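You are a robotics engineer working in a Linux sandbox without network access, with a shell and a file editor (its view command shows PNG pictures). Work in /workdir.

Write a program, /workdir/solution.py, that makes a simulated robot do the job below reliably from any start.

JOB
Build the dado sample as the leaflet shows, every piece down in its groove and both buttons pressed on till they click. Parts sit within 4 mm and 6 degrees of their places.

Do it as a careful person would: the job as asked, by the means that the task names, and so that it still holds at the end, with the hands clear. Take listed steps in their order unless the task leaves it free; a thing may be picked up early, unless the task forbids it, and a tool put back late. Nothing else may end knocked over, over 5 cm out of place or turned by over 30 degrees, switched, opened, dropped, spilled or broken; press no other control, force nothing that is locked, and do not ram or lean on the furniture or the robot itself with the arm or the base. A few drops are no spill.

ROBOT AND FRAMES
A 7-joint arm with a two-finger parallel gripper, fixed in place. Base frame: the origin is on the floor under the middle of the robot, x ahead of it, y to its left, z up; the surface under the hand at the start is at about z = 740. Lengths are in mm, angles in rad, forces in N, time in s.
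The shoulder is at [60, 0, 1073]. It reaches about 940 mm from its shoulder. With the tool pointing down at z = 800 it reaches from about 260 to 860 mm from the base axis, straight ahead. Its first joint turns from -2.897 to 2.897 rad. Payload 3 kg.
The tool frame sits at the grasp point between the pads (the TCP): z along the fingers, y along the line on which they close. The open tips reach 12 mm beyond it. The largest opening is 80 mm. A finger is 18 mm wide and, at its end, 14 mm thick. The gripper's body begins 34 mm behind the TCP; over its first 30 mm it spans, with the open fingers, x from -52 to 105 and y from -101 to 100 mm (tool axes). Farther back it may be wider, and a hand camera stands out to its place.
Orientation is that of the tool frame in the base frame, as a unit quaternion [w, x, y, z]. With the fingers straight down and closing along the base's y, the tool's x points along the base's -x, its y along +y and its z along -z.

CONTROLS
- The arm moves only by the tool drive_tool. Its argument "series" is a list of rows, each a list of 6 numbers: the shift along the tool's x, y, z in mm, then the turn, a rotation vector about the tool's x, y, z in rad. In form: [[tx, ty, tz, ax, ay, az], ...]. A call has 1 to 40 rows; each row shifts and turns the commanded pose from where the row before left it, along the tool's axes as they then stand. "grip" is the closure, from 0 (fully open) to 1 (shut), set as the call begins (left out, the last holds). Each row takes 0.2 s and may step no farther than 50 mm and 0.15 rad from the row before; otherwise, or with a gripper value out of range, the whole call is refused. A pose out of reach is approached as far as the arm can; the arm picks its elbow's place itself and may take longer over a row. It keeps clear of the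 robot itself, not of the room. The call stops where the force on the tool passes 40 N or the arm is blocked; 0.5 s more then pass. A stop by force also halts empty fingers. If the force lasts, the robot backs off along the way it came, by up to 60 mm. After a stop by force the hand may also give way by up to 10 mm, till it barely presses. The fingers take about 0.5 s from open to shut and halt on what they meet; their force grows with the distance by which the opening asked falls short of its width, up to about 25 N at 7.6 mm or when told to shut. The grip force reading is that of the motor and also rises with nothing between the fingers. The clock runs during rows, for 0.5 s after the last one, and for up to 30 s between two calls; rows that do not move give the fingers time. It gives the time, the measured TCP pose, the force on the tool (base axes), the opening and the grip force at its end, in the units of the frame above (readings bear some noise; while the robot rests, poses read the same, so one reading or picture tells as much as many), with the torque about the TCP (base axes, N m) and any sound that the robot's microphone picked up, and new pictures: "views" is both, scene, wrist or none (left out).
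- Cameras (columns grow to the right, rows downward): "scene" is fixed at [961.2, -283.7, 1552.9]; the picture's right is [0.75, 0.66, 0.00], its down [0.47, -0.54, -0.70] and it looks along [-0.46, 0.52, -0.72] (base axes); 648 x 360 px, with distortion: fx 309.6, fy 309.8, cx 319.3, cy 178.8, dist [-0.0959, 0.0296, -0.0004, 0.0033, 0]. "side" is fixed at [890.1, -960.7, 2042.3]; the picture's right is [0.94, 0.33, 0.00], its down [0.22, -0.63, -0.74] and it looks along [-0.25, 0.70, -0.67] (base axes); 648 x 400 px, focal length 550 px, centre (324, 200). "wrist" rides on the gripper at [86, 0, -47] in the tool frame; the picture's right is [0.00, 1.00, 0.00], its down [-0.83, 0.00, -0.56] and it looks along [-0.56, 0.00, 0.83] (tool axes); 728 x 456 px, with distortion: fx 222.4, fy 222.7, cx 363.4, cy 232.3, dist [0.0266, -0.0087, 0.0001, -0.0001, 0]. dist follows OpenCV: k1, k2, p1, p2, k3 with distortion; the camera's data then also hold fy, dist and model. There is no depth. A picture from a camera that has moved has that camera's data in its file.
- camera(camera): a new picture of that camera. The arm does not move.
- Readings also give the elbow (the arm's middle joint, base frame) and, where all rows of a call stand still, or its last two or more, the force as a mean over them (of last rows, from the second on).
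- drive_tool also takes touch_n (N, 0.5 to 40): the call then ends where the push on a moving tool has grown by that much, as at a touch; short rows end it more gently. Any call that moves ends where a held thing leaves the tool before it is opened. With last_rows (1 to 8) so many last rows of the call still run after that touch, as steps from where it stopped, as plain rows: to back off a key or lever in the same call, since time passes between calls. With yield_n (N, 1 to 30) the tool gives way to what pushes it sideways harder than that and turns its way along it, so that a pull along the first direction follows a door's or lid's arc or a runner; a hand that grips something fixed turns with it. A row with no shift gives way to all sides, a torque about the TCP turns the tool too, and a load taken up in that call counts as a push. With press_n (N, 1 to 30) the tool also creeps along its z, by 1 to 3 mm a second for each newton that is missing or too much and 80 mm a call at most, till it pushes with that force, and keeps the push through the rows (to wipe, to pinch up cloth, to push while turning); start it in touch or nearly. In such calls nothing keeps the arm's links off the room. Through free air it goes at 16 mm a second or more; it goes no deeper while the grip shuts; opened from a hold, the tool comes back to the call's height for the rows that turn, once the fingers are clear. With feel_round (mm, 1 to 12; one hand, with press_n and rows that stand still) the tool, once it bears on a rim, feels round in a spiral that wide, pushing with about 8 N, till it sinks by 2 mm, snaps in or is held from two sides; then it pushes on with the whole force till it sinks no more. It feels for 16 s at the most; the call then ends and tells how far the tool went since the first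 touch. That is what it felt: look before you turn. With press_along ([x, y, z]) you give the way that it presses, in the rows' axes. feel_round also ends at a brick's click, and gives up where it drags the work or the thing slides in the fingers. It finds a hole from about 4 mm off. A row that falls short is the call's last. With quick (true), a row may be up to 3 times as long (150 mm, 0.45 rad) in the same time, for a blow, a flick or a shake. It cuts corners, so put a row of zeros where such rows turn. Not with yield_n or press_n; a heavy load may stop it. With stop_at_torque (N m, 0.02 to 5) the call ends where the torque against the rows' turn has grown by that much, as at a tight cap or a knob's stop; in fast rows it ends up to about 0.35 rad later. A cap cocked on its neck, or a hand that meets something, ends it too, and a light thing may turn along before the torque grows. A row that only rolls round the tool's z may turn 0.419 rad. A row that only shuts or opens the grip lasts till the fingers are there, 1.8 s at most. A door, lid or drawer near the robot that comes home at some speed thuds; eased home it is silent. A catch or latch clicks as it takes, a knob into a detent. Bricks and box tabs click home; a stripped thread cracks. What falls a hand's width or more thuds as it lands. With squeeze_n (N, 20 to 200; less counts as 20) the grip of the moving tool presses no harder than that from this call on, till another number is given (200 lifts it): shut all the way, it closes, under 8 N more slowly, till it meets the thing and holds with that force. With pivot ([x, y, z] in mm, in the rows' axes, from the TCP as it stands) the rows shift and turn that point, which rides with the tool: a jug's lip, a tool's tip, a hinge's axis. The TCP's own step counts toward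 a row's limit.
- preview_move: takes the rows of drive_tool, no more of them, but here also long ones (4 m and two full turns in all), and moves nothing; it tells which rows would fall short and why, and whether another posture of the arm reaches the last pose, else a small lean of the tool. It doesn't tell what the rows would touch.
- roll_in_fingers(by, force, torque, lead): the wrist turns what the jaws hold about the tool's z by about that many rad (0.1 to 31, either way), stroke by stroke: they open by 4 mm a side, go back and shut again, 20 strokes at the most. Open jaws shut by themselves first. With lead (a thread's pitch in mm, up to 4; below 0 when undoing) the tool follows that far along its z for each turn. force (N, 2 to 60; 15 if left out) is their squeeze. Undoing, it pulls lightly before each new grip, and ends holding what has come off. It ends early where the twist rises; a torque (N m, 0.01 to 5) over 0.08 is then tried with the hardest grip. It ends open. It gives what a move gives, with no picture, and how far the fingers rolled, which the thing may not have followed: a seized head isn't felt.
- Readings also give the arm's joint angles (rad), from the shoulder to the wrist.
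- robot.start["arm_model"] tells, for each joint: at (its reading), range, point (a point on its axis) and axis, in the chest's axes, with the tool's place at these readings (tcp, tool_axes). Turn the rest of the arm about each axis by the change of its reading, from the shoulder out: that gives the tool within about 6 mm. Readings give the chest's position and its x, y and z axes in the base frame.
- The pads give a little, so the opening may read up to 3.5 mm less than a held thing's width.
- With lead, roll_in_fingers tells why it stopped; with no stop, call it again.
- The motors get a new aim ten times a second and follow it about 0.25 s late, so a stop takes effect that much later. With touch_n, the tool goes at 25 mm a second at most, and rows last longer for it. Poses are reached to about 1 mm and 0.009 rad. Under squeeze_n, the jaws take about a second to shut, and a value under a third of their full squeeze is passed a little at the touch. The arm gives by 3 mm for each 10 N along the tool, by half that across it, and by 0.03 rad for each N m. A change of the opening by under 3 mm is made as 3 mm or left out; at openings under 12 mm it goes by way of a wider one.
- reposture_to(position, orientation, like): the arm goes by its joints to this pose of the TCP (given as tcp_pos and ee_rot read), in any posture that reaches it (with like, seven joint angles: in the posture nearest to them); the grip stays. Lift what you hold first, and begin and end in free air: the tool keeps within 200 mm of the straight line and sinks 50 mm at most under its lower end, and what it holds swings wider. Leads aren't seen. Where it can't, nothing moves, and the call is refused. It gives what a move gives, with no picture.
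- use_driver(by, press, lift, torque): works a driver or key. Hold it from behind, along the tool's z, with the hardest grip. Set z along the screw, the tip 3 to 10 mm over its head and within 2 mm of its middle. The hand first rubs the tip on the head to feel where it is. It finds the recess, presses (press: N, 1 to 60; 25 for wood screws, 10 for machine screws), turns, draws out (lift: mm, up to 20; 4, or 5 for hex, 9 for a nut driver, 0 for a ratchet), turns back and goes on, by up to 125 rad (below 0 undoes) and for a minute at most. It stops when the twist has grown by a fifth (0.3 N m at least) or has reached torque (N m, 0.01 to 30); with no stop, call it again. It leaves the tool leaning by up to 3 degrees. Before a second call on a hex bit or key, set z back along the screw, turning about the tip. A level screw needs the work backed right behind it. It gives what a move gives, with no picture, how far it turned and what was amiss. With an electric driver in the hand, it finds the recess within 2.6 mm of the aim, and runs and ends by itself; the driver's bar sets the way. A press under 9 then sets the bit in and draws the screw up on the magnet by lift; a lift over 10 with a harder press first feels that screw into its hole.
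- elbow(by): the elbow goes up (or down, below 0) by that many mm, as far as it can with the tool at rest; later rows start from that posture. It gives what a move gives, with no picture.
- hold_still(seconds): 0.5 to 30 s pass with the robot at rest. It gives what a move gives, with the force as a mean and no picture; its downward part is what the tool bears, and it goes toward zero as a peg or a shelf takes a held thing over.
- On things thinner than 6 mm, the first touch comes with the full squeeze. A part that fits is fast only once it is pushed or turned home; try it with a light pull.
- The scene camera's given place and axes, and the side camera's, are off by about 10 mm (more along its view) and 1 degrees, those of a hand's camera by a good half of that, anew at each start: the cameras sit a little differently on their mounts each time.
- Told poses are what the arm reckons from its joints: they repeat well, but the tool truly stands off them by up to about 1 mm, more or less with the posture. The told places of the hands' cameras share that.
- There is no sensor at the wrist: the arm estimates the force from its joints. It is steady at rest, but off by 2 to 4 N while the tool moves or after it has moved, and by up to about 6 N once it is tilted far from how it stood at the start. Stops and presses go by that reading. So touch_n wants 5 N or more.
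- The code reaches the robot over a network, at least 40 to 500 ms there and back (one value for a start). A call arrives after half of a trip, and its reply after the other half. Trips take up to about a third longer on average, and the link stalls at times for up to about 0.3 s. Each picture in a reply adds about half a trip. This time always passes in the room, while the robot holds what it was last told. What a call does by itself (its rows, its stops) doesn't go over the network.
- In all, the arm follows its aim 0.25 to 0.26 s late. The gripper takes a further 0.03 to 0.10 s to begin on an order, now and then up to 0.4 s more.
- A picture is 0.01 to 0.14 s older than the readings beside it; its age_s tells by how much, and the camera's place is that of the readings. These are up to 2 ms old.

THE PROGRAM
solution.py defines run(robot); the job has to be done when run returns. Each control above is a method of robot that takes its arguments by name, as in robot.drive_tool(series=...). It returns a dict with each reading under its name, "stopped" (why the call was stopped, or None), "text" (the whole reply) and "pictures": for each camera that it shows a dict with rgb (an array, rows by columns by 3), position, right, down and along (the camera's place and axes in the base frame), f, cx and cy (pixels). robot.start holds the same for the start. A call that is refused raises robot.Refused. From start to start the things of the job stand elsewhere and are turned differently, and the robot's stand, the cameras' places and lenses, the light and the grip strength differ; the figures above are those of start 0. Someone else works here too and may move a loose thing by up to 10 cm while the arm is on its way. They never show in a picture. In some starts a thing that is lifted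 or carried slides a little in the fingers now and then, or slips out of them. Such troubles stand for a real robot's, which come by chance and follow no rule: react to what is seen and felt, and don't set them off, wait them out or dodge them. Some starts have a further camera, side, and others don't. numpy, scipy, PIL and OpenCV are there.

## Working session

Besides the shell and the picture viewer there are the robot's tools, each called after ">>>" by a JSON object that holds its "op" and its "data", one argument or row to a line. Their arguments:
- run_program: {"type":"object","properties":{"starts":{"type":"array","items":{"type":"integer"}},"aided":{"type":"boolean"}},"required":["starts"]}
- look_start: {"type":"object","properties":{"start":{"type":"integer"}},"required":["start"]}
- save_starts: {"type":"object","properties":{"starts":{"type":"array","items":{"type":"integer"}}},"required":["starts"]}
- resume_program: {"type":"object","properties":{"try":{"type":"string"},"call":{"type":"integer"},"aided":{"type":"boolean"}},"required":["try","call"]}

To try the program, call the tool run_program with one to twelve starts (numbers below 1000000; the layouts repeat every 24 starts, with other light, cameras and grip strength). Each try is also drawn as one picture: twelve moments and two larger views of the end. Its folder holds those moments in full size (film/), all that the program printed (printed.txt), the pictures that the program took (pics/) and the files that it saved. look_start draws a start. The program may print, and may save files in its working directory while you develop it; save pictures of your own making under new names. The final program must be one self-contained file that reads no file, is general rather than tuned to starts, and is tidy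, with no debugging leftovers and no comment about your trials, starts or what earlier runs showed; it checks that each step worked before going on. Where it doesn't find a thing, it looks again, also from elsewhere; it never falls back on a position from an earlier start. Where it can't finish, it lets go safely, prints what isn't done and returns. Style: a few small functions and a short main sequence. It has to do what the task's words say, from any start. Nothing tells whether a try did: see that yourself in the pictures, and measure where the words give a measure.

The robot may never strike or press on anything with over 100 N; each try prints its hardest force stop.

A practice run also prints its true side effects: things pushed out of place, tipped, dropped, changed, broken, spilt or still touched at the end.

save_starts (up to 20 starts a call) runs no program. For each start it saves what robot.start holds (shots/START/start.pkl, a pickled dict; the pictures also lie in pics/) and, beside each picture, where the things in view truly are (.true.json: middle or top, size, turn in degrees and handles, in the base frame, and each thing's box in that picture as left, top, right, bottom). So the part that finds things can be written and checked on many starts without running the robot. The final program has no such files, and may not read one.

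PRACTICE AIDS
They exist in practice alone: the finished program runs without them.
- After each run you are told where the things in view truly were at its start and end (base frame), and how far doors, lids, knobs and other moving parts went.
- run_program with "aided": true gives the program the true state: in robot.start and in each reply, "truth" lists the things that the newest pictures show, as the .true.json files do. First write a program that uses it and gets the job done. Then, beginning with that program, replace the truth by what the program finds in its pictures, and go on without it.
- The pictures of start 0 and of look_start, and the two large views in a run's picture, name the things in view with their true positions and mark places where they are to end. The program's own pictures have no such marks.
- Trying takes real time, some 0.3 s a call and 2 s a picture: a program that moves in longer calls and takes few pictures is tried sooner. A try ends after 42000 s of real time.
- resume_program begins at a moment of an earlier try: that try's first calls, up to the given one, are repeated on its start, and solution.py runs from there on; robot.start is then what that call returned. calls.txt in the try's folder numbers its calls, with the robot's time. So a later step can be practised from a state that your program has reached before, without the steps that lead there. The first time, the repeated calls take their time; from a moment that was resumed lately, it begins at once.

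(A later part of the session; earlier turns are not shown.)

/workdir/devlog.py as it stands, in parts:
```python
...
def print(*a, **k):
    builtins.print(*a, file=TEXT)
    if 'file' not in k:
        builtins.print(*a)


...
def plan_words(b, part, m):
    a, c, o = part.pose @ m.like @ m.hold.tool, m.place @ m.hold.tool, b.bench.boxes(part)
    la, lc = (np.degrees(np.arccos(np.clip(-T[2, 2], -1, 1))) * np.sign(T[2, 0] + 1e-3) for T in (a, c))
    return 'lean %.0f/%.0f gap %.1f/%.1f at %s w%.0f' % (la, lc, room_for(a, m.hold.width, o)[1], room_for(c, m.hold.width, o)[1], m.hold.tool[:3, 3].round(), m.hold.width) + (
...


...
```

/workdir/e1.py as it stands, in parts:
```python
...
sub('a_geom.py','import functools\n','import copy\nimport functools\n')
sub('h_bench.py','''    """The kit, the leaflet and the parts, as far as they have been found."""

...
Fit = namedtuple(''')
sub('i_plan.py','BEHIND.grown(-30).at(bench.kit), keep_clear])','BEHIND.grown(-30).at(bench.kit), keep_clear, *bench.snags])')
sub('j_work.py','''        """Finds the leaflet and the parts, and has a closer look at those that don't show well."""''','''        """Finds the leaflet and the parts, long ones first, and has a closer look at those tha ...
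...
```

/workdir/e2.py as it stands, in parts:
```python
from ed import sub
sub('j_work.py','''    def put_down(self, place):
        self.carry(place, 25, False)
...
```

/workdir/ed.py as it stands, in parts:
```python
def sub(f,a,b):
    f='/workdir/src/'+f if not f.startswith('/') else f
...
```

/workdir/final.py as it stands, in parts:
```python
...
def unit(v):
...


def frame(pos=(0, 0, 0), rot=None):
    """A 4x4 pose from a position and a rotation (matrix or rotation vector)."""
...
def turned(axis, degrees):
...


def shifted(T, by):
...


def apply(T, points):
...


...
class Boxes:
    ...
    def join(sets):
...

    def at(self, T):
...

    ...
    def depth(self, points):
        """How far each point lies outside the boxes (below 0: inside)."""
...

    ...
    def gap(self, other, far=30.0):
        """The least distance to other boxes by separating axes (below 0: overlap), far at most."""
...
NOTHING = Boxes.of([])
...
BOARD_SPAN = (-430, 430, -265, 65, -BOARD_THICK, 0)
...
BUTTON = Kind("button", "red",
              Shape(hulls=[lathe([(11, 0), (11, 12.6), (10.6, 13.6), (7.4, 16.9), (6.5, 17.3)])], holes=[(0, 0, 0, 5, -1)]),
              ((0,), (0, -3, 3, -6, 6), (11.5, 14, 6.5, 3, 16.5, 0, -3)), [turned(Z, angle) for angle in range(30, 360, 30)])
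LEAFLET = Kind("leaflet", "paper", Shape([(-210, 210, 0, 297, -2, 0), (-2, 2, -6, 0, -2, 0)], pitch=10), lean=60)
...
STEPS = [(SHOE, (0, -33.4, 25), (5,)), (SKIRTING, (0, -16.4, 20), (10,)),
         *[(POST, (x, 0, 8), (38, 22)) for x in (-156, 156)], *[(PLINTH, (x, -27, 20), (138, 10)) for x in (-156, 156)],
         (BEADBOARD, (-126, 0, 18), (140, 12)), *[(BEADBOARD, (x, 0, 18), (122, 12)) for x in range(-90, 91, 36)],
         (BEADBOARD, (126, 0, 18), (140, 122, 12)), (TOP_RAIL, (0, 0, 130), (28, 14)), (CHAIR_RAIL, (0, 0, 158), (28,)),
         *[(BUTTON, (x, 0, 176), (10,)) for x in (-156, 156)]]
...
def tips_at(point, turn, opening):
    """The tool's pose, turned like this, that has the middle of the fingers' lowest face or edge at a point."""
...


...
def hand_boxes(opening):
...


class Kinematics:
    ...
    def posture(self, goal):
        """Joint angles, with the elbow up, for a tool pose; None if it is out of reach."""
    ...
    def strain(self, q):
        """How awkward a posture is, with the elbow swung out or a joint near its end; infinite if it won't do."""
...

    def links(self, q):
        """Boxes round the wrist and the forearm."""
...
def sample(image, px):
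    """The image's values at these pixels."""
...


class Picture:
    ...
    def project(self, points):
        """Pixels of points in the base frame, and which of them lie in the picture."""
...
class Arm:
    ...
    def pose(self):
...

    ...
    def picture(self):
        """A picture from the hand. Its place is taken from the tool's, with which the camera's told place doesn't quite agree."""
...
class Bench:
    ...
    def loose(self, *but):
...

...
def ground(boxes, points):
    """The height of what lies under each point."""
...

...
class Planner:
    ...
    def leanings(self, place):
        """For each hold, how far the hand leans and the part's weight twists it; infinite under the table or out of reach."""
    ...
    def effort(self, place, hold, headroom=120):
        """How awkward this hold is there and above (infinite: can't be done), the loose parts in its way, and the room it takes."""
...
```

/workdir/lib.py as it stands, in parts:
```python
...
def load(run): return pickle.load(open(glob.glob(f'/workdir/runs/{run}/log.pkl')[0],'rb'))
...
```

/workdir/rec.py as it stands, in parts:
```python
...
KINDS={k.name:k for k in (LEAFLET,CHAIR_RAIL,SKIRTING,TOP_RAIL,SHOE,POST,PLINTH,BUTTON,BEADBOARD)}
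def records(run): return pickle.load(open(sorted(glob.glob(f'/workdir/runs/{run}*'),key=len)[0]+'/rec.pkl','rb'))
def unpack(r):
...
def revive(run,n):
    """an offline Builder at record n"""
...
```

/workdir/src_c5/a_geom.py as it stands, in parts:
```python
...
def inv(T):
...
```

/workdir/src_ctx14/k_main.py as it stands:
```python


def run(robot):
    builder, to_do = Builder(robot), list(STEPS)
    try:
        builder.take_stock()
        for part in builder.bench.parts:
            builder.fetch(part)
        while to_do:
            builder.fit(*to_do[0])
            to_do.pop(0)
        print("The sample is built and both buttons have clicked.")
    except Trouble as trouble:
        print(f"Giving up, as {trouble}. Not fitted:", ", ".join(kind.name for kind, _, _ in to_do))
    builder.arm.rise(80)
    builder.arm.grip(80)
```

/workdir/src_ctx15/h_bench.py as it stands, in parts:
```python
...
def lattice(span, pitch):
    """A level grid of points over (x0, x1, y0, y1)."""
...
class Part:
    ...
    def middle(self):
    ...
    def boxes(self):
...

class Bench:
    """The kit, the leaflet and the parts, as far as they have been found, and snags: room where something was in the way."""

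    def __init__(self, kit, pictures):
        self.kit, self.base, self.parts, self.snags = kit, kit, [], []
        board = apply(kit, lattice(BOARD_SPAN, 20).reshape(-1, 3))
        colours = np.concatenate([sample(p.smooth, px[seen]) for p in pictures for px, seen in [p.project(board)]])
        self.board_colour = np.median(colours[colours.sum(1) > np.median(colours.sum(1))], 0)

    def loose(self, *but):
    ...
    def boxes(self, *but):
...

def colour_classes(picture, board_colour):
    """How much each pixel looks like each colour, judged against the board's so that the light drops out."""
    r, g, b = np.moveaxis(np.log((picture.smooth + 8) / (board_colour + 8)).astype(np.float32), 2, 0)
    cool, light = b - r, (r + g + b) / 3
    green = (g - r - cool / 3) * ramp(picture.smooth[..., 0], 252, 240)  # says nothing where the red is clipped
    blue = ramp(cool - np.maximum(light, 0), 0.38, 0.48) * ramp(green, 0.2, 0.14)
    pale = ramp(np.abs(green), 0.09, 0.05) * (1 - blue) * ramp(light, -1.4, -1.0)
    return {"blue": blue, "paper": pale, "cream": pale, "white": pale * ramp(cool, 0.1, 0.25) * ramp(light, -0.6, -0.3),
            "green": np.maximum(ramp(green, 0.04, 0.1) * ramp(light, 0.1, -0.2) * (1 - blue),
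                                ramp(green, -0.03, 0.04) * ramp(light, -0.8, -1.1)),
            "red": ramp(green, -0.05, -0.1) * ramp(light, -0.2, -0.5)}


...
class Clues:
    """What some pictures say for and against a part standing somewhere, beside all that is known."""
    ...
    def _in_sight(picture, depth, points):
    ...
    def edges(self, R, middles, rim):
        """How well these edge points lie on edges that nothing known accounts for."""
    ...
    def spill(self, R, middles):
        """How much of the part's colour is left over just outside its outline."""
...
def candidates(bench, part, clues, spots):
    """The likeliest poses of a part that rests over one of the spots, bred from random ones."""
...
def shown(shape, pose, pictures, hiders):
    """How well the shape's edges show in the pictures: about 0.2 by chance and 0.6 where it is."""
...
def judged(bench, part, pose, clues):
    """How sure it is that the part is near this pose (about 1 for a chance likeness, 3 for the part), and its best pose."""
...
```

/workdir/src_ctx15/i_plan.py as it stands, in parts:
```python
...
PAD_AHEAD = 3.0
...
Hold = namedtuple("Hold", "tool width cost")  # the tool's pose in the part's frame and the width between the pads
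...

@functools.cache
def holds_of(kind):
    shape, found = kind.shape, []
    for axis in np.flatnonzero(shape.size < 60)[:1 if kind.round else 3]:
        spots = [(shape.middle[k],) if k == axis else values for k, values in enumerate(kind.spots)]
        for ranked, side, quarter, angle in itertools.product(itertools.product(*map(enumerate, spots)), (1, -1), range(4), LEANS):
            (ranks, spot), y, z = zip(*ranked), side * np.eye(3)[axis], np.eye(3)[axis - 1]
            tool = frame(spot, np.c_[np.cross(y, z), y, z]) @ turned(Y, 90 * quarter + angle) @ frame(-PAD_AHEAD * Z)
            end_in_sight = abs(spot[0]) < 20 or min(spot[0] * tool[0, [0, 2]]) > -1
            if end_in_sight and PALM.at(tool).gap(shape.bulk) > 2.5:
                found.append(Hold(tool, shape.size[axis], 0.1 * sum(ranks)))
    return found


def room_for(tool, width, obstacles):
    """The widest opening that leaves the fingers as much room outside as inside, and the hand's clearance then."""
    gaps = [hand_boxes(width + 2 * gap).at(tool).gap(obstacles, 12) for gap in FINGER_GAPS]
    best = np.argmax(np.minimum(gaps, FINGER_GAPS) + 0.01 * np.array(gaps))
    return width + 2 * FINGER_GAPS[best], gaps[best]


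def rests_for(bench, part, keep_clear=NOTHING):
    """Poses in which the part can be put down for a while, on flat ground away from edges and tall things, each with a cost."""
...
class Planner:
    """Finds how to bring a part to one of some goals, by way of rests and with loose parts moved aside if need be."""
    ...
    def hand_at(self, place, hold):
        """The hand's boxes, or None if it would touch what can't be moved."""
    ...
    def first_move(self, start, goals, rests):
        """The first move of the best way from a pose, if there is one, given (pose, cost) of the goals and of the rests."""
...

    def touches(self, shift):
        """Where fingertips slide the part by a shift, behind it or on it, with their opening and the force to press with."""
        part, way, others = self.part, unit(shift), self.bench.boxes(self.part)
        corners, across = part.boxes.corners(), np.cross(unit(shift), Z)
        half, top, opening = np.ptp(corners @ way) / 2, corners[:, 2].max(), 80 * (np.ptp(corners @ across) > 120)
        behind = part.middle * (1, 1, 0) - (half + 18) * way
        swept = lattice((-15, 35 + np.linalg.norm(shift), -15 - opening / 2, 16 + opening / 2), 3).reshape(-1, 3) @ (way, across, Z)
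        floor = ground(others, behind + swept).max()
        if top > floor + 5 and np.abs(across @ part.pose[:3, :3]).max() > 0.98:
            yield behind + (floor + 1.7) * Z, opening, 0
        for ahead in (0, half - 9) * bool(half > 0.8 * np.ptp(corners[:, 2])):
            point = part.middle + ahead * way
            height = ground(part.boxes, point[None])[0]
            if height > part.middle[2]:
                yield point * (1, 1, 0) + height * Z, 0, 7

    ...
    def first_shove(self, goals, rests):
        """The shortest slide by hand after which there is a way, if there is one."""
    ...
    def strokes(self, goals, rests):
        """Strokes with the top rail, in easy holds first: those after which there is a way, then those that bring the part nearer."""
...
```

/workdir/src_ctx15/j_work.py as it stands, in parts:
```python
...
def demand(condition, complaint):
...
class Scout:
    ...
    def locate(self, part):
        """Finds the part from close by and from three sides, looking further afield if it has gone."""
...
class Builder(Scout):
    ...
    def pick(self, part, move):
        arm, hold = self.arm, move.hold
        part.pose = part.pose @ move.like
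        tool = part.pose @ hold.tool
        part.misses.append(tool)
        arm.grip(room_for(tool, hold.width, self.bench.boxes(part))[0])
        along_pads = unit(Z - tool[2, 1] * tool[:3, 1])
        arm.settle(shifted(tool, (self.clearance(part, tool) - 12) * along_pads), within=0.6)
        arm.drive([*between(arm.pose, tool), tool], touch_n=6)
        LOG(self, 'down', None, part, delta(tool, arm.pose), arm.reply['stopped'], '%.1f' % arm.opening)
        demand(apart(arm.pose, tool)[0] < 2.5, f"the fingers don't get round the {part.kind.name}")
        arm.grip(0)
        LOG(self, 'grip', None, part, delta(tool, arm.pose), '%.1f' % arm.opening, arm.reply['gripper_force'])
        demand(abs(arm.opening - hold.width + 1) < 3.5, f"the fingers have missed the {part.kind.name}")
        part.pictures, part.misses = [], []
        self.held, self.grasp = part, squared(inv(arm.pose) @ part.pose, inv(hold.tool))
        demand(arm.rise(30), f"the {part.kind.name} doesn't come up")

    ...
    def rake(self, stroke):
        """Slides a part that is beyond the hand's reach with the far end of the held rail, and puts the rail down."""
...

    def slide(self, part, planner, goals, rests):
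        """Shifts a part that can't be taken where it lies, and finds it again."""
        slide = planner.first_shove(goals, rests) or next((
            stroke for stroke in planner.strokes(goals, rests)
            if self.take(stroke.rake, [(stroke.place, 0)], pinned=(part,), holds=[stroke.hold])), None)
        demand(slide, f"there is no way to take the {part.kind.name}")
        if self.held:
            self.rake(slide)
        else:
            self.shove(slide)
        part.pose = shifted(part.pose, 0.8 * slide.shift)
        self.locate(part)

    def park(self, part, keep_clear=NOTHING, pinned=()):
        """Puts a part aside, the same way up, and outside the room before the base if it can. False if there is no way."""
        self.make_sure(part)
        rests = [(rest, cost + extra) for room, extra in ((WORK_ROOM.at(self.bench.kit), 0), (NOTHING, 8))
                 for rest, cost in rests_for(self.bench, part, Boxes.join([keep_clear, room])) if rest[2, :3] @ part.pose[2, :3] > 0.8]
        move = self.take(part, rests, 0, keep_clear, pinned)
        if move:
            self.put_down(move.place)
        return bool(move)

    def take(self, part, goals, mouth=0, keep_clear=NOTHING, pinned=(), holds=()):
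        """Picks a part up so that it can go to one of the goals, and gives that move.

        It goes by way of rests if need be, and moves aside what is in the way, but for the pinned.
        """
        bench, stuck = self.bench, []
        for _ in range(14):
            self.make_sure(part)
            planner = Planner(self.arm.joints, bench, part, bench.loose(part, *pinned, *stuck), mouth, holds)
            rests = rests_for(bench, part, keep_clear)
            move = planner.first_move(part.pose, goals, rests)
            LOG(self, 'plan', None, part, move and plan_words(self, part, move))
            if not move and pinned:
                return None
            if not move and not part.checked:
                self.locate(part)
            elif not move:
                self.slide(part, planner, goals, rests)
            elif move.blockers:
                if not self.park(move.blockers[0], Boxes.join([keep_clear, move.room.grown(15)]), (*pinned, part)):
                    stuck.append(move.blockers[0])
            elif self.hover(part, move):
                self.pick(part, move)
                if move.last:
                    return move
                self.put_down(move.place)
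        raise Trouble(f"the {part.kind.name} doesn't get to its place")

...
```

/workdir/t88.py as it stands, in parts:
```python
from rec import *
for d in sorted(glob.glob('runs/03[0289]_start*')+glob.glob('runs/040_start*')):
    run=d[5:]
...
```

```bash
cd /workdir; diff -rq src src_ctx15
cat devlog.py; cat fake.py
```

```text
import pickle, time
np.set_printoptions(suppress=True, precision=1, linewidth=250)
import builtins, io
RECORD, T0, TEXT = [], time.time(), io.StringIO()


def print(*a, **k):
    builtins.print(*a, file=TEXT)
    if 'file' not in k:
        builtins.print(*a)


def delta(A, B):
    e = inv(A) @ B
    return '[%.1f %.1f %.1f|%.0f %.0f %.0f]' % (*e[:3, 3], *rotvec(e) * 1000)


def where(b, kind, T):
    T = inv(b.bench.kit) @ T
    return '@(%.0f,%.0f,%.0f) tilt %.0f yaw %.0f' % (*apply(T, kind.shape.middle), np.degrees(np.arccos(np.clip(T[2, 2], -1, 1))), bearing_of(T[:3, 0]))


def plan_words(b, part, m):
    a, c, o = part.pose @ m.like @ m.hold.tool, m.place @ m.hold.tool, b.bench.boxes(part)
    la, lc = (np.degrees(np.arccos(np.clip(-T[2, 2], -1, 1))) * np.sign(T[2, 0] + 1e-3) for T in (a, c))
    return 'lean %.0f/%.0f gap %.1f/%.1f at %s w%.0f' % (la, lc, room_for(a, m.hold.width, o)[1], room_for(c, m.hold.width, o)[1], m.hold.tool[:3, 3].round(), m.hold.width) + (
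        '' if m.last else ' VIA') + ' ' + where(b, part.kind, m.place) + (' BLOCKED by ' + ','.join(p.kind.name[:4] for p in m.blockers) if m.blockers else '')


def snapshot(b):
    return dict(kit=b.bench.kit, base=b.bench.base, board=b.bench.board_colour, parts=[(p.kind.name, p.pose, p.seated) for p in b.bench.parts], mount=b.arm.mount,
                drift=b.arm.drift, grasp=b.grasp, held=b.bench.parts.index(b.held) if b.held else None, q=b.arm.reply['joint angles'], t=b.arm.reply["t"], n=getattr(b.arm.robot, "n", 0))


def LOG(b, tag, picture, part, *words):
    for p in [] if picture is None else picture if isinstance(picture, list) else [picture]:
        d = {k: v for k, v in p.__dict__.items() if k not in ('smooth', 'blockers', 'rgb')}
        d['blockers'] = (p.blockers.c, p.blockers.R, p.blockers.h)
        d['png'] = cv2.imencode('.png', p.rgb)[1].tobytes()
        RECORD.append(dict(tag=tag, picture=d, part=b.bench.parts.index(part) if part else None, **snapshot(b)))
    print('%4.0f %4.0f' % (time.time() - T0, b.arm.reply['t']), '#%d' % (len(RECORD) - 1) if picture is not None else '  ', tag, part.kind.name[:5] if part else '', *words, file=TEXT)


def SAVE():
    pickle.dump(RECORD, open('rec.pkl', 'wb'))
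    open('log.txt', 'w').write(TEXT.getvalue())
# offline smoke test: the real control code on an ideal arm with oracle vision.  python fake.py DROP_RATE seed ...
import lib,t8,t48,traceback,builtins
from lib import *
G=lib.__dict__;exec(open('src/k_main.py').read(),G)
class Refused(Exception): pass
class Fake:
    Refused=Refused
    def __init__(s,layout,rng,rate):
        _,s.K,s.w=t8.world(layout);s.rng,s.rate,s.events=rng,rate,[]
        if sum(p.kind is BUTTON for p in s.w.parts)<2: s.w.parts.append(Part(BUTTON,s.K@frame((-480,-200,-12))))
        st=survey(layout)[0];s.J=Kinematics(st);s.q=np.array(st['joint angles']);s.T=s.J.chain(s.q)[0];s.cam=inv(tcp(st))@camera_pose(st['pictures']['wrist'])
        s.data,s.open,s.held,s.n,s.hit,s.moves=st['pictures']['wrist'],80,None,0,set(),int(rng.random()<3*rate);s.start={**st,**s.camera('wrist')}
    def reply(s,stopped=None,**k):
        s.n+=1;x,y,z,w=Rotation.from_matrix(s.T[:3,:3]).as_quat()
        return {'tcp_pos':s.T[:3,3].copy(),'ee_rot':[w,x,y,z],'gripper_width':s.open,'gripper_force':0,'ft_force':[0,0,0],'joint angles':s.q.copy(),'stopped':stopped,'t':s.n,**k}
    def camera(s,camera):
        C=s.T@s.cam;return s.reply(pictures={'wrist':{**s.data,'position':C[:3,3],'right':C[:3,0],'down':C[:3,1],'along':C[:3,2]}})
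    def put(s,q,T):
        s.q,s.T=q,T
        if s.held: s.held.pose=T@s.g
    def touching(s):
        hand=Boxes.join([hand_boxes(round(s.open)).at(s.T),s.J.links(s.q)])
        if hand.gap(s.w.boxes(s.held),1)<-2.6: return [p for p in s.w.parts if p is not s.held and hand.gap(p.boxes,1)<-2.6] or ['fixed']
        return []
    def slips(s):
        if not s.held or s.rng.random()>s.rate/2: return
        p=s.held;T=t48.dropped(s.w,p,s.rng,p.middle)
        if T is None: return
        p.pose,s.held,s.open=T,None,0;s.events.append('DROP %s %s up %s'%(p.kind.name[:5],apply(inv(s.K),p.middle).round(),T[2,:3].round(1)));return 'the held thing left the tool'
    def reposture_to(s,position,orientation,like):
        w,x,y,z=orientation;T=frame(position,Rotation.from_quat([x,y,z,w]).as_matrix())
        for q in stepped(s.q,np.array(like),.1):
            s.put(q,s.J.chain(q)[0])
            for p in s.touching(): s.note(p,'in travel')
        s.put(np.array(like),T)
        if s.moves and not s.held and s.rng.random()<.03:
            p=min((p for p in s.w.loose() if p.kind is not BEADBOARD and p.middle[2]<860),key=lambda p:np.linalg.norm(p.middle-T[:3,3]),default=None)
            new=p and t48.moved(s.w,p,s.rng,p.middle)
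            if new is not None: s.moves=0;p.pose=new;s.events.append('MOVE %s %s'%(p.kind.name[:5],apply(inv(s.K),p.middle).round()))
        return s.reply(s.slips())
    def note(s,p,how):
        if (p,how) not in s.hit: s.hit.add((p,how));s.events.append('HIT %s %s'%(p if p=='fixed' else p.kind.name[:5],how))
    def drive_tool(s,series,grip=None,touch_n=None,press_n=None,press_along=None,squeeze_n=None):
        assert 1<=len(series)<=40 and all(np.linalg.norm(r[:3])<=50 and np.linalg.norm(r[3:])<=.15 for r in series)
        if grip is not None:
            want=80*(1-grip)
            if s.held and want>s.open:
                p,s.held=s.held,None;at=apply(inv(s.K),p.pose[:3,3])
                p.seated=any(k is p.kind and np.linalg.norm((at-f)[:2])<4 and abs(at[2]-f[2])<9 for k,f,_ in STEPS) or p.kind is BEADBOARD and abs(at[1])<4 and abs(at[0])<130
                if p.seated: p.pose=min((s.K@frame(f)@l for k,f,_ in STEPS if k is p.kind for l in k.alike),key=lambda T:sum(apart(T,p.pose)))
                elif p.kind is not BUTTON: p.pose=levelled(p.kind,p.pose,s.w.boxes(p))
            if not s.held:
                s.open=want
                for p in s.w.parts:
                    if want==0 and p.boxes.gap(Boxes.of([(-9,9,-2,2,-6,10)]).at(s.T))<0:
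                        s.held,s.g,p.seated=p,inv(s.T)@p.pose,False;s.open=p.kind.shape.size[np.abs(s.g[1,:3]).argmax()]-1
        T0=s.T
        for row in series:
            T=s.T@frame(row[:3],np.array(row[3:]));q=s.J.solve(T,s.q)
            if q is None: q=s.J.solve(T,s.q,10)
            if q is None: q=s.J.posture(T)
            if q is None:
                s.events.append('SHORT')
                if os.environ.get('V'): sys.stdout.write('SHORT q %s at %s row %s reach %s\n'%(s.q.round(2),s.T[:3,3].round(),np.round(row,2),s.J.within_reach(T)))
                return s.reply()
            old=s.q,s.T;s.put(q,T)
            if touch_n and s.held and row[2]!=0 and T[2,3]<old[1][2,3]:
                at=apply(inv(s.K),s.held.pose[:3,3]);seat=[f[2] for k,f,_ in STEPS if k is s.held.kind and np.linalg.norm((at-f)[:2])<5]
                if (at[2]<seat[0] if seat else s.held.boxes.gap(s.w.boxes(s.held),1)<-1): s.put(*old);return s.reply('touch')
            if touch_n==12 or press_n: continue
            hits=s.touching()
            if touch_n and touch_n>=15 and hits: s.put(*old);return s.reply('touch',heard='snap')
            if touch_n and hits: s.put(*old);return s.reply('touch')
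            for p in hits: s.note(p,'in rows')
        if touch_n==12 or press_n:
            hand=s.held.kind.shape.bulk.at(T0@s.g) if s.held else hand_boxes(round(s.open)).at(T0);d=(s.T-T0)[:3,3]*(1,1,0)
            p=min(s.w.loose(s.held),key=lambda p:hand.at(frame(14*unit(d))).gap(p.boxes))
            p.pose=levelled(p.kind,shifted(p.pose,d-max(0,hand.gap(p.boxes))*unit(d)),s.w.boxes(p));s.events.append(('rake ' if s.held else 'shove ')+p.kind.name[:5])
        return s.reply()
def play(seed,rate):
    rng=np.random.default_rng(seed);F=Fake(seed%24,rng,rate);W=F.w;t0=time.time()
    def visible(t,pics):
        pts=np.r_[t.middle[None],.8*apply(t.pose,t.kind.shape.corners)[::max(1,len(t.kind.shape.corners)//8)]+.2*t.middle]
        return any((p.project(pts)[1]&~Boxes.join([W.boxes(t),p.blockers]).hides(p.pose[:3,3],pts)).mean()>.3 for p in pics)
    def free(bench,part):
        return [t for t in W.parts if t.kind is part.kind and not any(o is not part and o.kind is t.kind and o.pose is not None and np.linalg.norm(o.middle-t.middle)<8 for o in bench.parts)]
    def near(kind,pose,mm):
        t=min((t for t in W.parts if t.kind is kind),key=lambda t:np.linalg.norm(t.middle-apply(pose,kind.shape.middle)))
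        return min((t.pose@l for l in kind.alike),key=lambda T:apart(T,pose)[1]) if kind.same(t.pose,pose,mm,12) else None
    def search(bench,part,pictures,spots,rounds):
        Bench.last=bench
        c=[t for t in free(bench,part) if (t.kind is LEAFLET or visible(t,pictures)) and (len(spots) and np.linalg.norm((spots-t.middle)[:,:2],axis=1).min()<15 or part.pose is not None and np.linalg.norm(part.middle-t.middle)<20)]
        if not c: return np.float64(.8),frame(spots[0]) if len(spots) else part.pose
        t=min(c,key=lambda t:0 if part.pose is None else np.linalg.norm(t.middle-part.middle))
        return np.float64(1.7 if rng.random()<.03 else 2.5),t.pose.copy()
    def fitted(bench,part,pose,pictures,reaches):
        T=near(part.kind,pose,10);return (np.float64(.1),pose) if T is None else (np.float64(.6),T)
    def shown(shape,pose,pictures,hiders):
        return np.float64(.05 if near(next(k for k in t8.KINDS.values() if k.shape is shape),pose,3) is None else .6)
    def LOG(b,tag,pic,part,*words):
        if os.environ.get('V') and tag not in('held','peck','down','grip','after','hover','stock'): builtins.print(tag,part and part.kind.name,*words)
    G.update(search=search,fitted=fitted,shown=shown,judged=lambda b,p,pose,c:(lambda m,T:(4*m,T))(*fitted(b,p,pose,0,0)),Clues=lambda *a:None,align=lambda *a:np.eye(4),LOG=LOG,
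             in_hand=lambda b,p,pic,sl:(np.float64(.5),near(p.kind,p.pose,10) if near(p.kind,p.pose,10) is not None else p.pose),spot_board=lambda p:(F.K,1),calibrate=lambda p,k:(np.eye(4),F.K,.5),
             register=lambda *a:(.5,np.eye(4),np.eye(4)),print=lambda *a:F.events.append(' '.join(map(str,a)).replace('Trying again: ','~')))
    exec(open('devlog.py').read().split('def plan_words')[1].split('def snapshot')[0].join(['def plan_words','']),G);Bench.note=''
    try: G['run'](F)
    except Exception: F.events.append('CRASH '+traceback.format_exc()[-700:])
    if 'Giving' in F.events[-1]+''.join(F.events[-3:]): b=Bench.last;pickle.dump((seed%24,[(p.kind.name,p.pose,p.seated) for p in b.parts]),open(f'cache/fail{seed}.pkl','wb'))
    ev=[e if e not in F.events[max(0,k-2):k] else "+" for k,e in enumerate(F.events)];F.events=[e.split('. Not fitted')[0] for e in ev]
    print('==',seed,'seated',sum(p.seated for p in W.parts),'calls',F.n,'%.0fs'%(time.time()-t0),'|'.join(F.events).replace('The sample is built and both buttons have clicked.','OK').replace('~the held thing left the tool','~'),flush=True)
if __name__=='__main__':
    for a in sys.argv[2:]: play(int(a),float(sys.argv[1]))
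```

```bash
cd /workdir; export OMP_NUM_THREADS=1; python - <<'E'
from ed import sub
sub('h_bench.py','''class Bench:
    """The kit''','''def board_colour(kit, pictures):
    """The colour of the board's brighter half. Its share of green is taken from those pixels that aren't clipped."""
    board = apply(kit, lattice(BOARD_SPAN, 20).reshape(-1, 3))
    colours = np.concatenate([sample(p.smooth, px[seen]) for p in pictures for px, seen in [p.project(board)]])
    colour, unclipped = (np.median(c[c.sum(1) > np.median(c.sum(1))], 0) for c in (colours, colours[colours.max(1) < 250]))
    colour[1] = unclipped[1] * np.prod((colour / unclipped) ** (2 / 3, 0, 1 / 3))
    return colour


class Bench:
    """The kit''')
sub('h_bench.py','''        board = apply(kit, lattice(BOARD_SPAN, 20).reshape(-1, 3))
        colours = np.concatenate([sample(p.smooth, px[seen]) for p in pictures for px, seen in [p.project(board)]])
        self.board_colour = np.median(colours[colours.sum(1) > np.median(colours.sum(1))], 0)
''','''        self.board_colour = board_colour(kit, pictures)
''')
sub('h_bench.py','''def colour_classes(picture, board_colour):''','''def colour_classes(picture, board):''')
sub('h_bench.py','''(picture.smooth + 8) / (board_colour + 8)''','''(picture.smooth + 8) / (board + 8)''')
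E
cat > t89.py <<'E'
from rec import *
def ch(c): l=np.log(c+8);return l[1]-l[0]-(l[2]-l[0])/3
out=[]
for d in sorted(glob.glob('runs/03[89]_start*')+glob.glob('runs/040_start*')):
    run=d[5:];R=records(run);S=[r for r in R if r['tag']=='survey'];S=[r for r in S if r['t']==S[0]['t']]
    P=[unpack(r)[0] for r in S];_,b,_=unpack(S[0]);c=board_colour(b.kit,P)
    out.append('%s %.3f>%.3f'%(run[4:].replace('start',''),ch(b.board_colour),ch(c)))
print(' | '.join(out))
E
python t89.py; grep -c "locate butto" runs/0{30,32,38,39,40}_start*/log.txt | awk -F: '{s+=$2} END{print s}'; cat src/f_find.py
```

```text
24 -0.020>-0.027 | 25 -0.037>-0.047 | 28 -0.004>-0.011 | 30 0.008>-0.013 | 31 0.002>0.006 | 33 0.003>-0.014 | 36 -0.000>-0.014 | 37 0.011>-0.003 | 38 -0.005>-0.014 | 42 -0.011>-0.009 | 43 -0.007>-0.005 | 45 0.007>0.005 | 39 -0.038>-0.047 | 41 -0.005>-0.007 | 44 0.010>-0.008 | 50 -0.003>-0.013 | 51 -0.028>-0.016 | 53 0.004>-0.000 | 56 -0.012>-0.032 | 58 -0.004>-0.014 | 59 0.075>0.001 | 64 -0.018>-0.033 | 70 0.020>0.021 | 71 0.015>0.010 | 49 0.027>0.017 | 52 0.009>0.007 | 54 0.039>-0.007 | 55 -0.009>-0.017 | 57 -0.012>-0.023 | 59 0.083>0.007 | 60 -0.005>-0.008 | 61 0.017>0.011 | 62 0.033>0.027 | 63 -0.008>-0.017 | 65 -0.021>-0.023 | 66 0.008>0.003
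225


def spot_board(pictures):
    """The board's rough pose: a warm oblong with blue table all round it, its long side towards the robot."""
    cell = 10.0
    xs = np.arange(-1100, 1400, cell)
    ground = np.stack([*np.meshgrid(xs, xs), np.full((len(xs),) * 2, TABLE_Z + BOARD_THICK)], -1)
    warmth, count = 0.0, 0.5
    for picture in pictures:
        px, seen = picture.project(ground)
        rgb = sample(picture.smooth, px)
        warmth = warmth + seen * np.tanh(12 * (rgb[..., 0] - rgb[..., 2]) / (rgb.sum(-1) + 60))
        count = count + seen
    warmth = (warmth / count).astype(np.float32)
    board = Boxes.of([BOARD_SPAN])
    dx, dy = np.meshgrid(*[np.arange(-52, 53) * cell] * 2)
    best = (-np.inf, None)
    for yaw in np.radians(np.arange(0, 180, 1.5)):
        out = np.maximum(np.abs(dx * np.cos(yaw) + dy * np.sin(yaw)) - board.h[0, 0],
                         np.abs(dy * np.cos(yaw) - dx * np.sin(yaw)) - board.h[0, 1])
        inside, rim, ring = out < 0, (out < 0) & (out > -40), (out > 0) & (out < 40)
        pattern = 0.5 * inside / inside.sum() + 0.5 * rim / rim.sum() - ring / ring.sum()
        score = cv2.filter2D(warmth, -1, pattern.astype(np.float32), borderType=cv2.BORDER_CONSTANT)
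        if score.max() > best[0]:
            best = (score.max(), frame(ground.reshape(-1, 3)[score.argmax()], yaw * Z))
    score, middle = best
    if middle[:2, 1] @ middle[:2, 3] < 0:
        middle = middle @ turned(Z, 180)
    return middle @ frame((0, -board.c[0, 1], 0)), score
```

```bash
cd /workdir; export OMP_NUM_THREADS=1; python - <<'E'
from ed import sub
sub('h_bench.py','''    colour, unclipped = (np.median(c[c.sum(1) > np.median(c.sum(1))], 0) for c in (colours, colours[colours.max(1) < 250]))
    colour[1] = unclipped[1] * np.prod((colour / unclipped) ** (2 / 3, 0, 1 / 3))
    return colour
''','''    bright, unclipped = (c[c.sum(1) > np.median(c.sum(1))] for c in (colours, colours[colours.max(1) < 245]))
    r, _, b = np.median(bright, 0)
    return np.array([r, np.median(unclipped[:, 1] * np.cbrt((r / unclipped[:, 0]) ** 2 * b / unclipped[:, 2])) - 2, b])
''')
E
python t89.py
cat > t90.py <<'E'
# button candidates with score components for every recorded close look:  python t90.py HALF
from rec import *
out=[]
for d in sorted(glob.glob('runs/03[0289]_start*')+glob.glob('runs/040_start*'))[int(sys.argv[1])::2]:
    run=d[5:]
    if not os.path.exists(d+'/rec.pkl'): continue
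    R=records(run);S=[r for r in R if r['tag']=='survey'];S=[r for r in S if r['t']==S[0]['t']]
    P=[unpack(r)[0] for r in S];_,b,_=unpack(S[0]);colour=board_colour(b.kit,P)
    groups={}
    for n,r in enumerate(R):
        if r['tag']=='locate' and r['parts'][r['part']][0]=='button': groups.setdefault(r['t'],[]).append(n)
    for ns in groups.values():
        ps=[unpack(R[k])[0] for k in ns];_,b,part=unpack(R[ns[-1]]);b.board_colour=colour
        c=Clues(b,part,ps);logged=part.pose
        A=np.array([np.eye(3)-np.outer(p.pose[:3,2],p.pose[:3,2]) for p in ps]);was=np.linalg.lstsq(A.sum(0),sum(a@p.pose[:3,3] for a,p in zip(A,ps)),rcond=None)[0] if len(ps)>1 else part.middle
        spots=b.spots(BUTTON);spots=spots[np.linalg.norm((spots-was)[:,:2],axis=1)<170];poses=[logged]
        for _ in range(2):
            if not len(spots): break
            for T in candidates(b,part,c,spots):
                poses.append(T);spots=spots[np.abs(spots-apply(T,BUTTON.shape.middle))[:,:2].max(1)>25]
        rows=[]
        for T in poses:
            s,T=judged(b,part,T,c);Rm,m=T[None,:3,:3],apply(T,BUTTON.shape.middle[None])
            ins=(c.inside-c.shape.middle)@Rm.transpose(0,2,1)+m[:,None];o=b.boxes(part)
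            views=sum(c._in_sight(p,dep,ins[0])[1].mean() for p,dep,_,_ in c.views)
            rows.append(dict(s=s,T=inv(b.kit)@T,col=c.colour(ins.astype(np.float32)).mean(),edge=c.edges(Rm,m,c.rim)[0],spill=c.spill(Rm,m)[0],shown=shown(c.shape,T,ps,o),gap=o.depth(apply(T,c.shape.corners)).min(),views=views,at=apply(inv(b.kit),m[0])))
        out.append(dict(run=run,n=ns[-1],k=len(ns),was=apply(inv(b.kit),was),logged=apply(inv(b.kit),part.middle),rows=rows))
    pickle.dump(out,open(f'cache/buttons{sys.argv[1]}.pkl','wb'))
E
(timeout 3000 python t90.py 0 > o1.txt 2>&1 &) ; (timeout 3000 python t90.py 1 > o2.txt 2>&1 &); sleep 120; cat o1.txt o2.txt; python -c "
import pickle
print([len(pickle.load(open(f'cache/buttons{k}.pkl','rb'))) for k in (0,1)])"
```

```text
24 -0.020>-0.017 | 25 -0.037>-0.034 | 28 -0.004>0.004 | 30 0.008>-0.002 | 31 0.002>-0.002 | 33 0.003>-0.002 | 36 -0.000>0.007 | 37 0.011>0.004 | 38 -0.005>-0.009 | 42 -0.011>-0.000 | 43 -0.007>-0.007 | 45 0.007>0.012 | 39 -0.038>-0.035 | 41 -0.005>0.000 | 44 0.010>-0.001 | 50 -0.003>-0.002 | 51 -0.028>-0.019 | 53 0.004>0.007 | 56 -0.012>-0.020 | 58 -0.004>-0.011 | 59 0.075>-0.002 | 64 -0.018>-0.016 | 70 0.020>0.022 | 71 0.015>0.015 | 49 0.027>0.023 | 52 0.009>0.014 | 54 0.039>0.001 | 55 -0.009>-0.010 | 57 -0.012>-0.010 | 59 0.083>-0.001 | 60 -0.005>0.000 | 61 0.017>0.013 | 62 0.033>0.028 | 63 -0.008>-0.008 | 65 -0.021>-0.018 | 66 0.008>0.010
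[8, 20]
```

```bash
cd /workdir; export OMP_NUM_THREADS=1; python - <<'E'
from ed import sub
sub('i_plan.py','''        behind = part.middle * (1, 1, 0) - (half + 18) * way
        swept = lattice((-15, 35 + np.linalg.norm(shift), -15 - opening / 2, 16 + opening / 2), 3).reshape(-1, 3) @ (way, across, Z)
        floor = ground(others, behind + swept).max()
        if top > floor + 5 and np.abs(across @ part.pose[:3, :3]).max() > 0.98:
            yield behind + (floor + 1.7) * Z, opening, 0
''','''        track = lattice((-15, 35 + np.linalg.norm(shift), opening / 2 - 15, opening / 2 + 16), 3).reshape(-1, 3)
        tracks = np.r_[track, track * (1, -1, 1)] @ (way, across, Z)
        for aside in (0, 35, -35) if opening else (0,):
            behind = part.middle * (1, 1, 0) - (half + 18) * way + aside * across
            floor = ground(others, behind + tracks).max()
            if top > floor + 5 and np.abs(across @ part.pose[:3, :3]).max() > 0.98:
                yield behind + (floor + 1.7) * Z, opening, 0
''')
sub('i_plan.py','''    def touches(self, shift):''','''    def askew_holds(self):
        """Holds with the hand tipped sideways to the part's faces, for which there is room where the part lies."""
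        shape, found = self.part.kind.shape, []
        for like, hold, roll in itertools.product(self.part.kind.alike[:2], self.holds, np.radians((12, -12, 24, -24))):
            tool = like @ hold.tool @ frame(PAD_AHEAD * Z, roll * X) @ frame(-PAD_AHEAD * Z)
            askew = Hold(tool, hold.width / np.cos(roll) + 24 * abs(np.tan(roll)), hold.cost + 4 * abs(roll))
            if ((self.part.pose @ tool)[2, 2] < -0.5
                    and shape.bulk.depth(apply(tool, [(0, side * (hold.width / 2 - 2), PAD_AHEAD + 3) for side in (1, -1)])).max() < 0
                    and hand_boxes(askew.width + 5).at(tool).gap(shape.bulk, 3) > 2 and self.hand_at(self.part.pose, askew)):
                found.append(askew)
        return found

    def touches(self, shift):''')
E
cat > t91.py <<'E'
from rec import *
for run,n in (('040_start61',107),('040_start63',128),('040_start63',119),('038_start37',102),('038_start25',99)):
    B,p,_=revive(run,n);b=B.bench;K=b.kit;J=B.arm.joints
    P=Planner(J,b,p,b.loose(p));rests=rests_for(b,p)
    foot=[s for s in STEPS if s[0] is p.kind][0][1]
    goals=[(b.base@frame(foot)@l,0) for l in p.kind.alike]
    t0=time.time();sh=P.first_shove(goals,rests)
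    print(run,n,'shove',sh and (apply(inv(K),sh.tool[:3,3]).round(),(inv(K)[:3,:3]@sh.shift).round(),sh.opening,sh.press),'%.0fs'%(time.time()-t0))
    t0=time.time();H=P.askew_holds();print('  askew',len(H),'of',len(P.holds),'%.0fs'%(time.time()-t0))
    if H:
        m=Planner(J,b,p,b.loose(p),holds=H).first_move(p.pose,[r for r in rests if r[0][2,:3]@p.pose[2,:3]>.7],[])
        print('  ',m and plan_words(B,p,m),m and (inv(K)@p.pose@m.like@m.hold.tool)[:3].round(2).tolist(),'%.0fs'%(time.time()-t0))
E
python t91.py; python -c "
import pickle
print([len(pickle.load(open(f'cache/buttons{k}.pkl','rb'))) for k in (0,1)])"
```

```text
040_start61 107 shove None 1s
  askew 0 of 128 0s
040_start63 128 shove None 0s
  askew 24 of 140 0s
   lean 12/12 gap 5.0/4.3 at [55. -1. 24.] w30 @(4,-156,14) tilt 0 yaw 180 [[1.0, -0.02, 0.0, 56.11], [-0.02, -0.98, 0.21, -104.4], [0.0, -0.21, -0.98, 24.1]] 0s
040_start63 119 shove (array([  2., -64.,  44.]), array([  0., -43.,   0.]), np.int64(80), 0) 0s
  askew 64 of 140 0s
   [] [] 2s
038_start37 102 shove (array([  12., -259.,   14.]), array([  0., -21.,  -0.]), np.int64(80), 0) 1s
  askew 8 of 128 0s
   [] [] 0s
038_start25 99 shove (array([-169., -256.,   14.]), array([  0., -21.,   0.]), np.int64(80), 0) 1s
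  askew 1 of 128 0s
   [] [] 0s
[35, 32]
```

```bash
cd /workdir; export OMP_NUM_THREADS=1; cat > t92.py <<'E'
from rec import *
for run,n in (('040_start63',119),('038_start37',102),('038_start25',99)):
    B,p,_=revive(run,n);b=B.bench;K=b.kit;J=B.arm.joints
    P=Planner(J,b,p,b.loose(p));rests=[r for r in rests_for(b,p) if r[0][2,:3]@p.pose[2,:3]>.7]
    H=P.askew_holds();Q=Planner(J,b,p,b.loose(p),holds=H);c=Q.leanings(p.pose)
    print(run,n,len(rests),'lean ok',(c<np.inf).sum())
    for h,k in list(zip(H,c))[:12]:
        e=Q.effort(p.pose,h);T=inv(K)@p.pose@h.tool
        q=[J.posture(shifted(p.pose@h.tool,z*Z)) for z in (120,0)]
        print('  ',T[:3,3].round(),T[:3,2].round(2),'%.1f %.1f'%(k,e.cost),['%.1f %.0f'%(J.strain(x),J.links(x).gap(Q.fixed)) if x is not None else None for x in q],'rests ok',sum(Q.effort(r,h).cost<np.inf for r,_ in rests[:40]))
B,p,_=revive('040_start61',107);b=B.bench;K=b.kit;J=B.arm.joints;P=Planner(J,b,p,b.loose(p));others=b.boxes(p)
shift=-20*K[:3,1];way=unit(shift)
for point,opening,press in P.touches(shift):
    print(apply(inv(K),point).round(),opening,press)
    for lean,yaw in itertools.product((0,25,-25,45,-45),(0,180)):
        tool = tips_at(point, frame(rot=np.c_[way, np.cross(way, Z), -Z]) @ turned(Z, yaw) @ turned(Y, lean), opening)
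        lead = hand_boxes(opening).at(tool).gap(p.boxes)
        path = [shifted(tool, k * (shift + (lead + 2) * way)) for k in np.linspace(0, 1, 8)]
        print('   ',lean,yaw,'lead %.1f'%lead,'gap %.1f'%min(hand_boxes(opening).at(T).gap(others) for T in path),['%.1f'%J.strain(J.posture(T)) for T in (tool,path[-1],shifted(tool,60*Z))])
E
python t92.py
```

```text
040_start63 119 16 lean ok 64
   [-53. -96.  32.] [-0.    0.41 -0.91] 4.5 0.0 ['0.0 30', '0.0 30'] rests ok 0
   [-53. -96.  32.] [-0.16  0.41 -0.9 ] 4.5 0.2 ['0.2 30', '0.4 30'] rests ok 0
   [-52. -96.  32.] [-0.31  0.41 -0.86] 4.6 0.5 ['0.2 30', '0.5 30'] rests ok 0
   [-52. -96.  32.] [-0.42  0.41 -0.81] 4.8 0.6 ['0.2 30', '0.5 30'] rests ok 0
   [-53. -96.  36.] [-0.    0.41 -0.91] 4.6 0.0 ['0.0 30', '0.0 30'] rests ok 0
   [-53. -96.  36.] [-0.16  0.41 -0.9 ] 4.6 0.1 ['0.2 30', '0.4 30'] rests ok 0
   [-52. -96.  36.] [-0.31  0.41 -0.86] 4.7 0.3 ['0.2 30', '0.5 30'] rests ok 0
   [-52. -96.  36.] [-0.42  0.41 -0.81] 4.9 0.3 ['0.2 30', '0.5 30'] rests ok 0
   [ 57. -95.  32.] [-0.    0.41 -0.91] 4.6 0.0 ['0.1 30', '0.2 30'] rests ok 0
   [ 56. -95.  32.] [ 0.16  0.41 -0.9 ] 4.6 0.1 ['0.1 30', '0.2 30'] rests ok 0
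   [ 56. -95.  32.] [ 0.31  0.41 -0.86] 4.7 0.5 ['0.3 30', '0.5 30'] rests ok 0
   [ 55. -95.  32.] [ 0.41  0.41 -0.81] 4.9 0.9 ['0.3 30', '0.7 30'] rests ok 0
038_start37 102 8 lean ok 8
   [  12. -301.    3.] [ 0.16  0.41 -0.9 ] 3.2 inf [None, None] rests ok 0
   [  12. -301.    3.] [-0.    0.41 -0.91] 3.1 inf ['0.6 30', 'inf 30'] rests ok 0
   [  13. -301.    3.] [-0.16  0.41 -0.9 ] 3.2 0.3 ['0.5 30', '0.4 30'] rests ok 0
   [  13. -301.    2.] [-0.32  0.4  -0.86] 3.3 0.1 ['0.2 30', '0.2 30'] rests ok 0
   [  13. -301.    3.] [-0.16  0.41 -0.9 ] 3.2 inf ['0.5 30', None] rests ok 0
   [  12. -301.    3.] [-0.    0.41 -0.91] 3.1 inf ['0.6 30', 'inf 30'] rests ok 0
   [  12. -301.    3.] [ 0.16  0.41 -0.9 ] 3.2 inf [None, None] rests ok 0
   [  11. -301.    2.] [ 0.31  0.41 -0.86] 3.3 inf [None, None] rests ok 0
038_start25 99 8 lean ok 1
   [-168. -298.    3.] [-0.17  0.4  -0.9 ] 3.2 inf [None, None] rests ok 0
```

```bash
cd /workdir; export OMP_NUM_THREADS=1; python - <<'E'
from ed import sub
sub('i_plan.py','opening / 2 - 15, opening / 2 + 16), 3)','opening / 2 - 3, opening / 2 + 16), 3)')
sub('i_plan.py','''        for like, hold, roll in itertools.product(self.part.kind.alike[:2], self.holds, np.radians((12, -12, 24, -24))):
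            tool = like @ hold.tool @ frame(PAD_AHEAD * Z, roll * X) @ frame(-PAD_AHEAD * Z)
''','''        for like, hold, roll, back in itertools.product(self.part.kind.alike[:2], self.holds, np.radians((12, -12, 18, -18, 24, -24)), (0, 4)):
            tool = like @ hold.tool @ frame((PAD_AHEAD - back) * Z, roll * X) @ frame(-PAD_AHEAD * Z)
''')
E
python t91.py
```

```text
040_start61 107 shove (array([  12., -235.,   14.]), array([  0., -43.,   0.]), np.int64(80), 0) 1s
  askew 0 of 128 0s
040_start63 128 shove None 0s
  askew 124 of 140 1s
   lean 12/12 gap 5.0/4.3 at [55. -1. 24.] w30 @(4,-156,14) tilt 0 yaw 180 [[1.0, -0.02, 0.0, 56.11], [-0.02, -0.98, 0.21, -104.4], [0.0, -0.21, -0.98, 24.1]] 1s
040_start63 119 shove (array([  2., -64.,  44.]), array([  0., -43.,   0.]), np.int64(80), 0) 0s
  askew 308 of 140 1s
   lean -18/18 gap 3.2/5.0 at [55.  1. 28.] w33 @(4,-156,14) tilt 0 yaw 180 [[-1.0, -0.01, -0.0, -53.29], [-0.01, 0.95, 0.32, -95.47], [-0.0, 0.32, -0.95, 40.32]] 1s
038_start37 102 shove (array([  12., -259.,   14.]), array([  0., -21.,  -0.]), np.int64(80), 0) 0s
  askew 12 of 128 0s
   [] [] 0s
038_start25 99 shove (array([-169., -256.,   14.]), array([  0., -21.,   0.]), np.int64(80), 0) 0s
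  askew 3 of 128 0s
   [] [] 0s
```

```bash
cd /workdir; export OMP_NUM_THREADS=1; python - <<'E'
from ed import sub
s=open('src/i_plan.py').read()
a=s.index('    def askew_holds(self):');b=s.index('    def touches(self, shift):')
s=s[:a]+'''    def askew_holds(self):
        """The askew holds for which the hand has room where the part lies."""
        places = [self.part.pose @ like for like in self.part.kind.alike]
        return [hold for hold in askew_holds_of(self.part.kind)
                if any(place[2] @ hold.tool[:, 2] < -0.6 and self.hand_at(place, hold) for place in places)]

'''+s[b:]
s=s.replace('''def room_for(tool, width, obstacles):''','''@functools.cache
def askew_holds_of(kind):
    """Holds with the hand tipped sideways to the part's faces: good enough to lift it out of a tight place."""
    bulk, found = kind.shape.bulk, []
    for hold, roll, back in itertools.product(holds_of(kind), np.radians((12, -12, 18, -18, 24, -24)), (0, 4)):
        tool = hold.tool @ frame((PAD_AHEAD - back) * Z, roll * X) @ frame(-PAD_AHEAD * Z)
        width, pads = hold.width / np.cos(roll) + 24 * abs(np.tan(roll)), np.outer((1, -1), Y) * (hold.width / 2 - 2) + (PAD_AHEAD + 3) * Z
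        if width < 70 and bulk.depth(apply(tool, pads)).max() < 0 and hand_boxes(width + 5).at(tool).gap(bulk, 3) > 2:
            found.append(Hold(tool, width, hold.cost + 4 * abs(roll)))
    return found


def room_for(tool, width, obstacles):''')
open('src/i_plan.py','w').write(s)
sub('j_work.py','''        demand(abs(arm.opening - hold.width + 1) < 3.5, f"the fingers have missed the {part.kind.name}")
''','''        thickness = part.kind.shape.size[np.abs(hold.tool[:3, 1]).argmax()]
        demand(thickness - 4.5 < arm.opening < hold.width + 2.5, f"the fingers have missed the {part.kind.name}")
''')
sub('j_work.py','''    def slide(self, part, planner, goals, rests):
        """Shifts a part that can't be taken where it lies, and finds it again."""
        slide = planner.first_shove(goals, rests) or next((
            stroke for stroke in planner.strokes(goals, rests)
            if self.take(stroke.rake, [(stroke.place, 0)], pinned=(part,), holds=[stroke.hold])), None)
        demand(slide, f"there is no way to take the {part.kind.name}")
        if self.held:
            self.rake(slide)
        else:
            self.shove(slide)
        part.pose = shifted(part.pose, 0.8 * slide.shift)
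        self.locate(part)

    def park(self, part, keep_clear=NOTHING, pinned=()):''','''    def dislodge(self, part, planner, goals, rests):
        """Shifts a part that can't be taken where it lies: with a shove, in an askew hold, or with the top rail as a rake."""
        shove, askew = planner.first_shove(goals, rests), planner.askew_holds()
        if shove:
            self.shove(shove)
            part.pose = shifted(part.pose, 0.8 * shove.shift)
        elif not (askew and self.park(part, pinned=(part,), holds=askew)):
            stroke = next((stroke for stroke in planner.strokes(goals, rests)
                           if self.take(stroke.rake, [(stroke.place, 0)], pinned=(part,), holds=[stroke.hold])), None)
            demand(stroke, f"there is no way to take the {part.kind.name}")
            self.rake(stroke)
            part.pose = shifted(part.pose, 0.8 * stroke.shift)
        self.locate(part)

    def park(self, part, keep_clear=NOTHING, pinned=(), holds=()):''')
sub('j_work.py','''if rest[2, :3] @ part.pose[2, :3] > 0.8]
        move = self.take(part, rests, 0, keep_clear, pinned)''','''if rest[2, :3] @ part.pose[2, :3] > 0.7]
        move = self.take(part, rests, 0, keep_clear, pinned, holds)''')
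sub('j_work.py','''                self.slide(part, planner, goals, rests)''','''                self.dislodge(part, planner, goals, rests)''')
E
python t91.py; python - <<'E'
from rec import *
for k in KINDS.values():
    if k is not LEAFLET:
        n=len(holds_of(k));t0=time.time();print(k.name,n,len(askew_holds_of(k)),'%.0fs'%(time.time()-t0))
E
python -c "
import pickle
print([len(pickle.load(open(f'cache/buttons{k}.pkl','rb'))) for k in (0,1)])"; pgrep -f t90.py
```

```text
040_start61 107 shove (array([  12., -235.,   14.]), array([  0., -43.,   0.]), np.int64(80), 0) 0s
  askew 0 of 128 0s
040_start63 128 shove None 0s
  askew 124 of 140 0s
   lean 12/12 gap 5.0/4.3 at [55. -1. 24.] w30 @(4,-156,14) tilt 0 yaw 180 [[1.0, -0.02, 0.0, 56.11], [-0.02, -0.98, 0.21, -104.4], [0.0, -0.21, -0.98, 24.1]] 0s
040_start63 119 shove (array([  2., -64.,  44.]), array([  0., -43.,   0.]), np.int64(80), 0) 0s
  askew 308 of 140 0s
   lean -18/18 gap 3.2/5.0 at [55.  1. 28.] w33 @(4,-156,14) tilt 0 yaw 180 [[-1.0, -0.01, -0.0, -53.29], [-0.01, 0.95, 0.32, -95.47], [-0.0, 0.32, -0.95, 40.32]] 1s
038_start37 102 shove (array([  12., -259.,   14.]), array([  0., -21.,  -0.]), np.int64(80), 0) 0s
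  askew 12 of 128 0s
   [] [] 0s
038_start25 99 shove (array([-169., -256.,   14.]), array([  0., -21.,   0.]), np.int64(80), 0) 1s
  askew 3 of 128 0s
   [] [] 0s
chair rail 128 332 0s
skirting board 104 332 0s
top rail 140 1160 0s
shoe moulding 100 976 0s
post 1716 7420 2s
plinth block 3526 24852 6s
button 2800 18908 4s
beadboard 2421 10414 3s
[44, 46]
19209
19211
19212
19213
```

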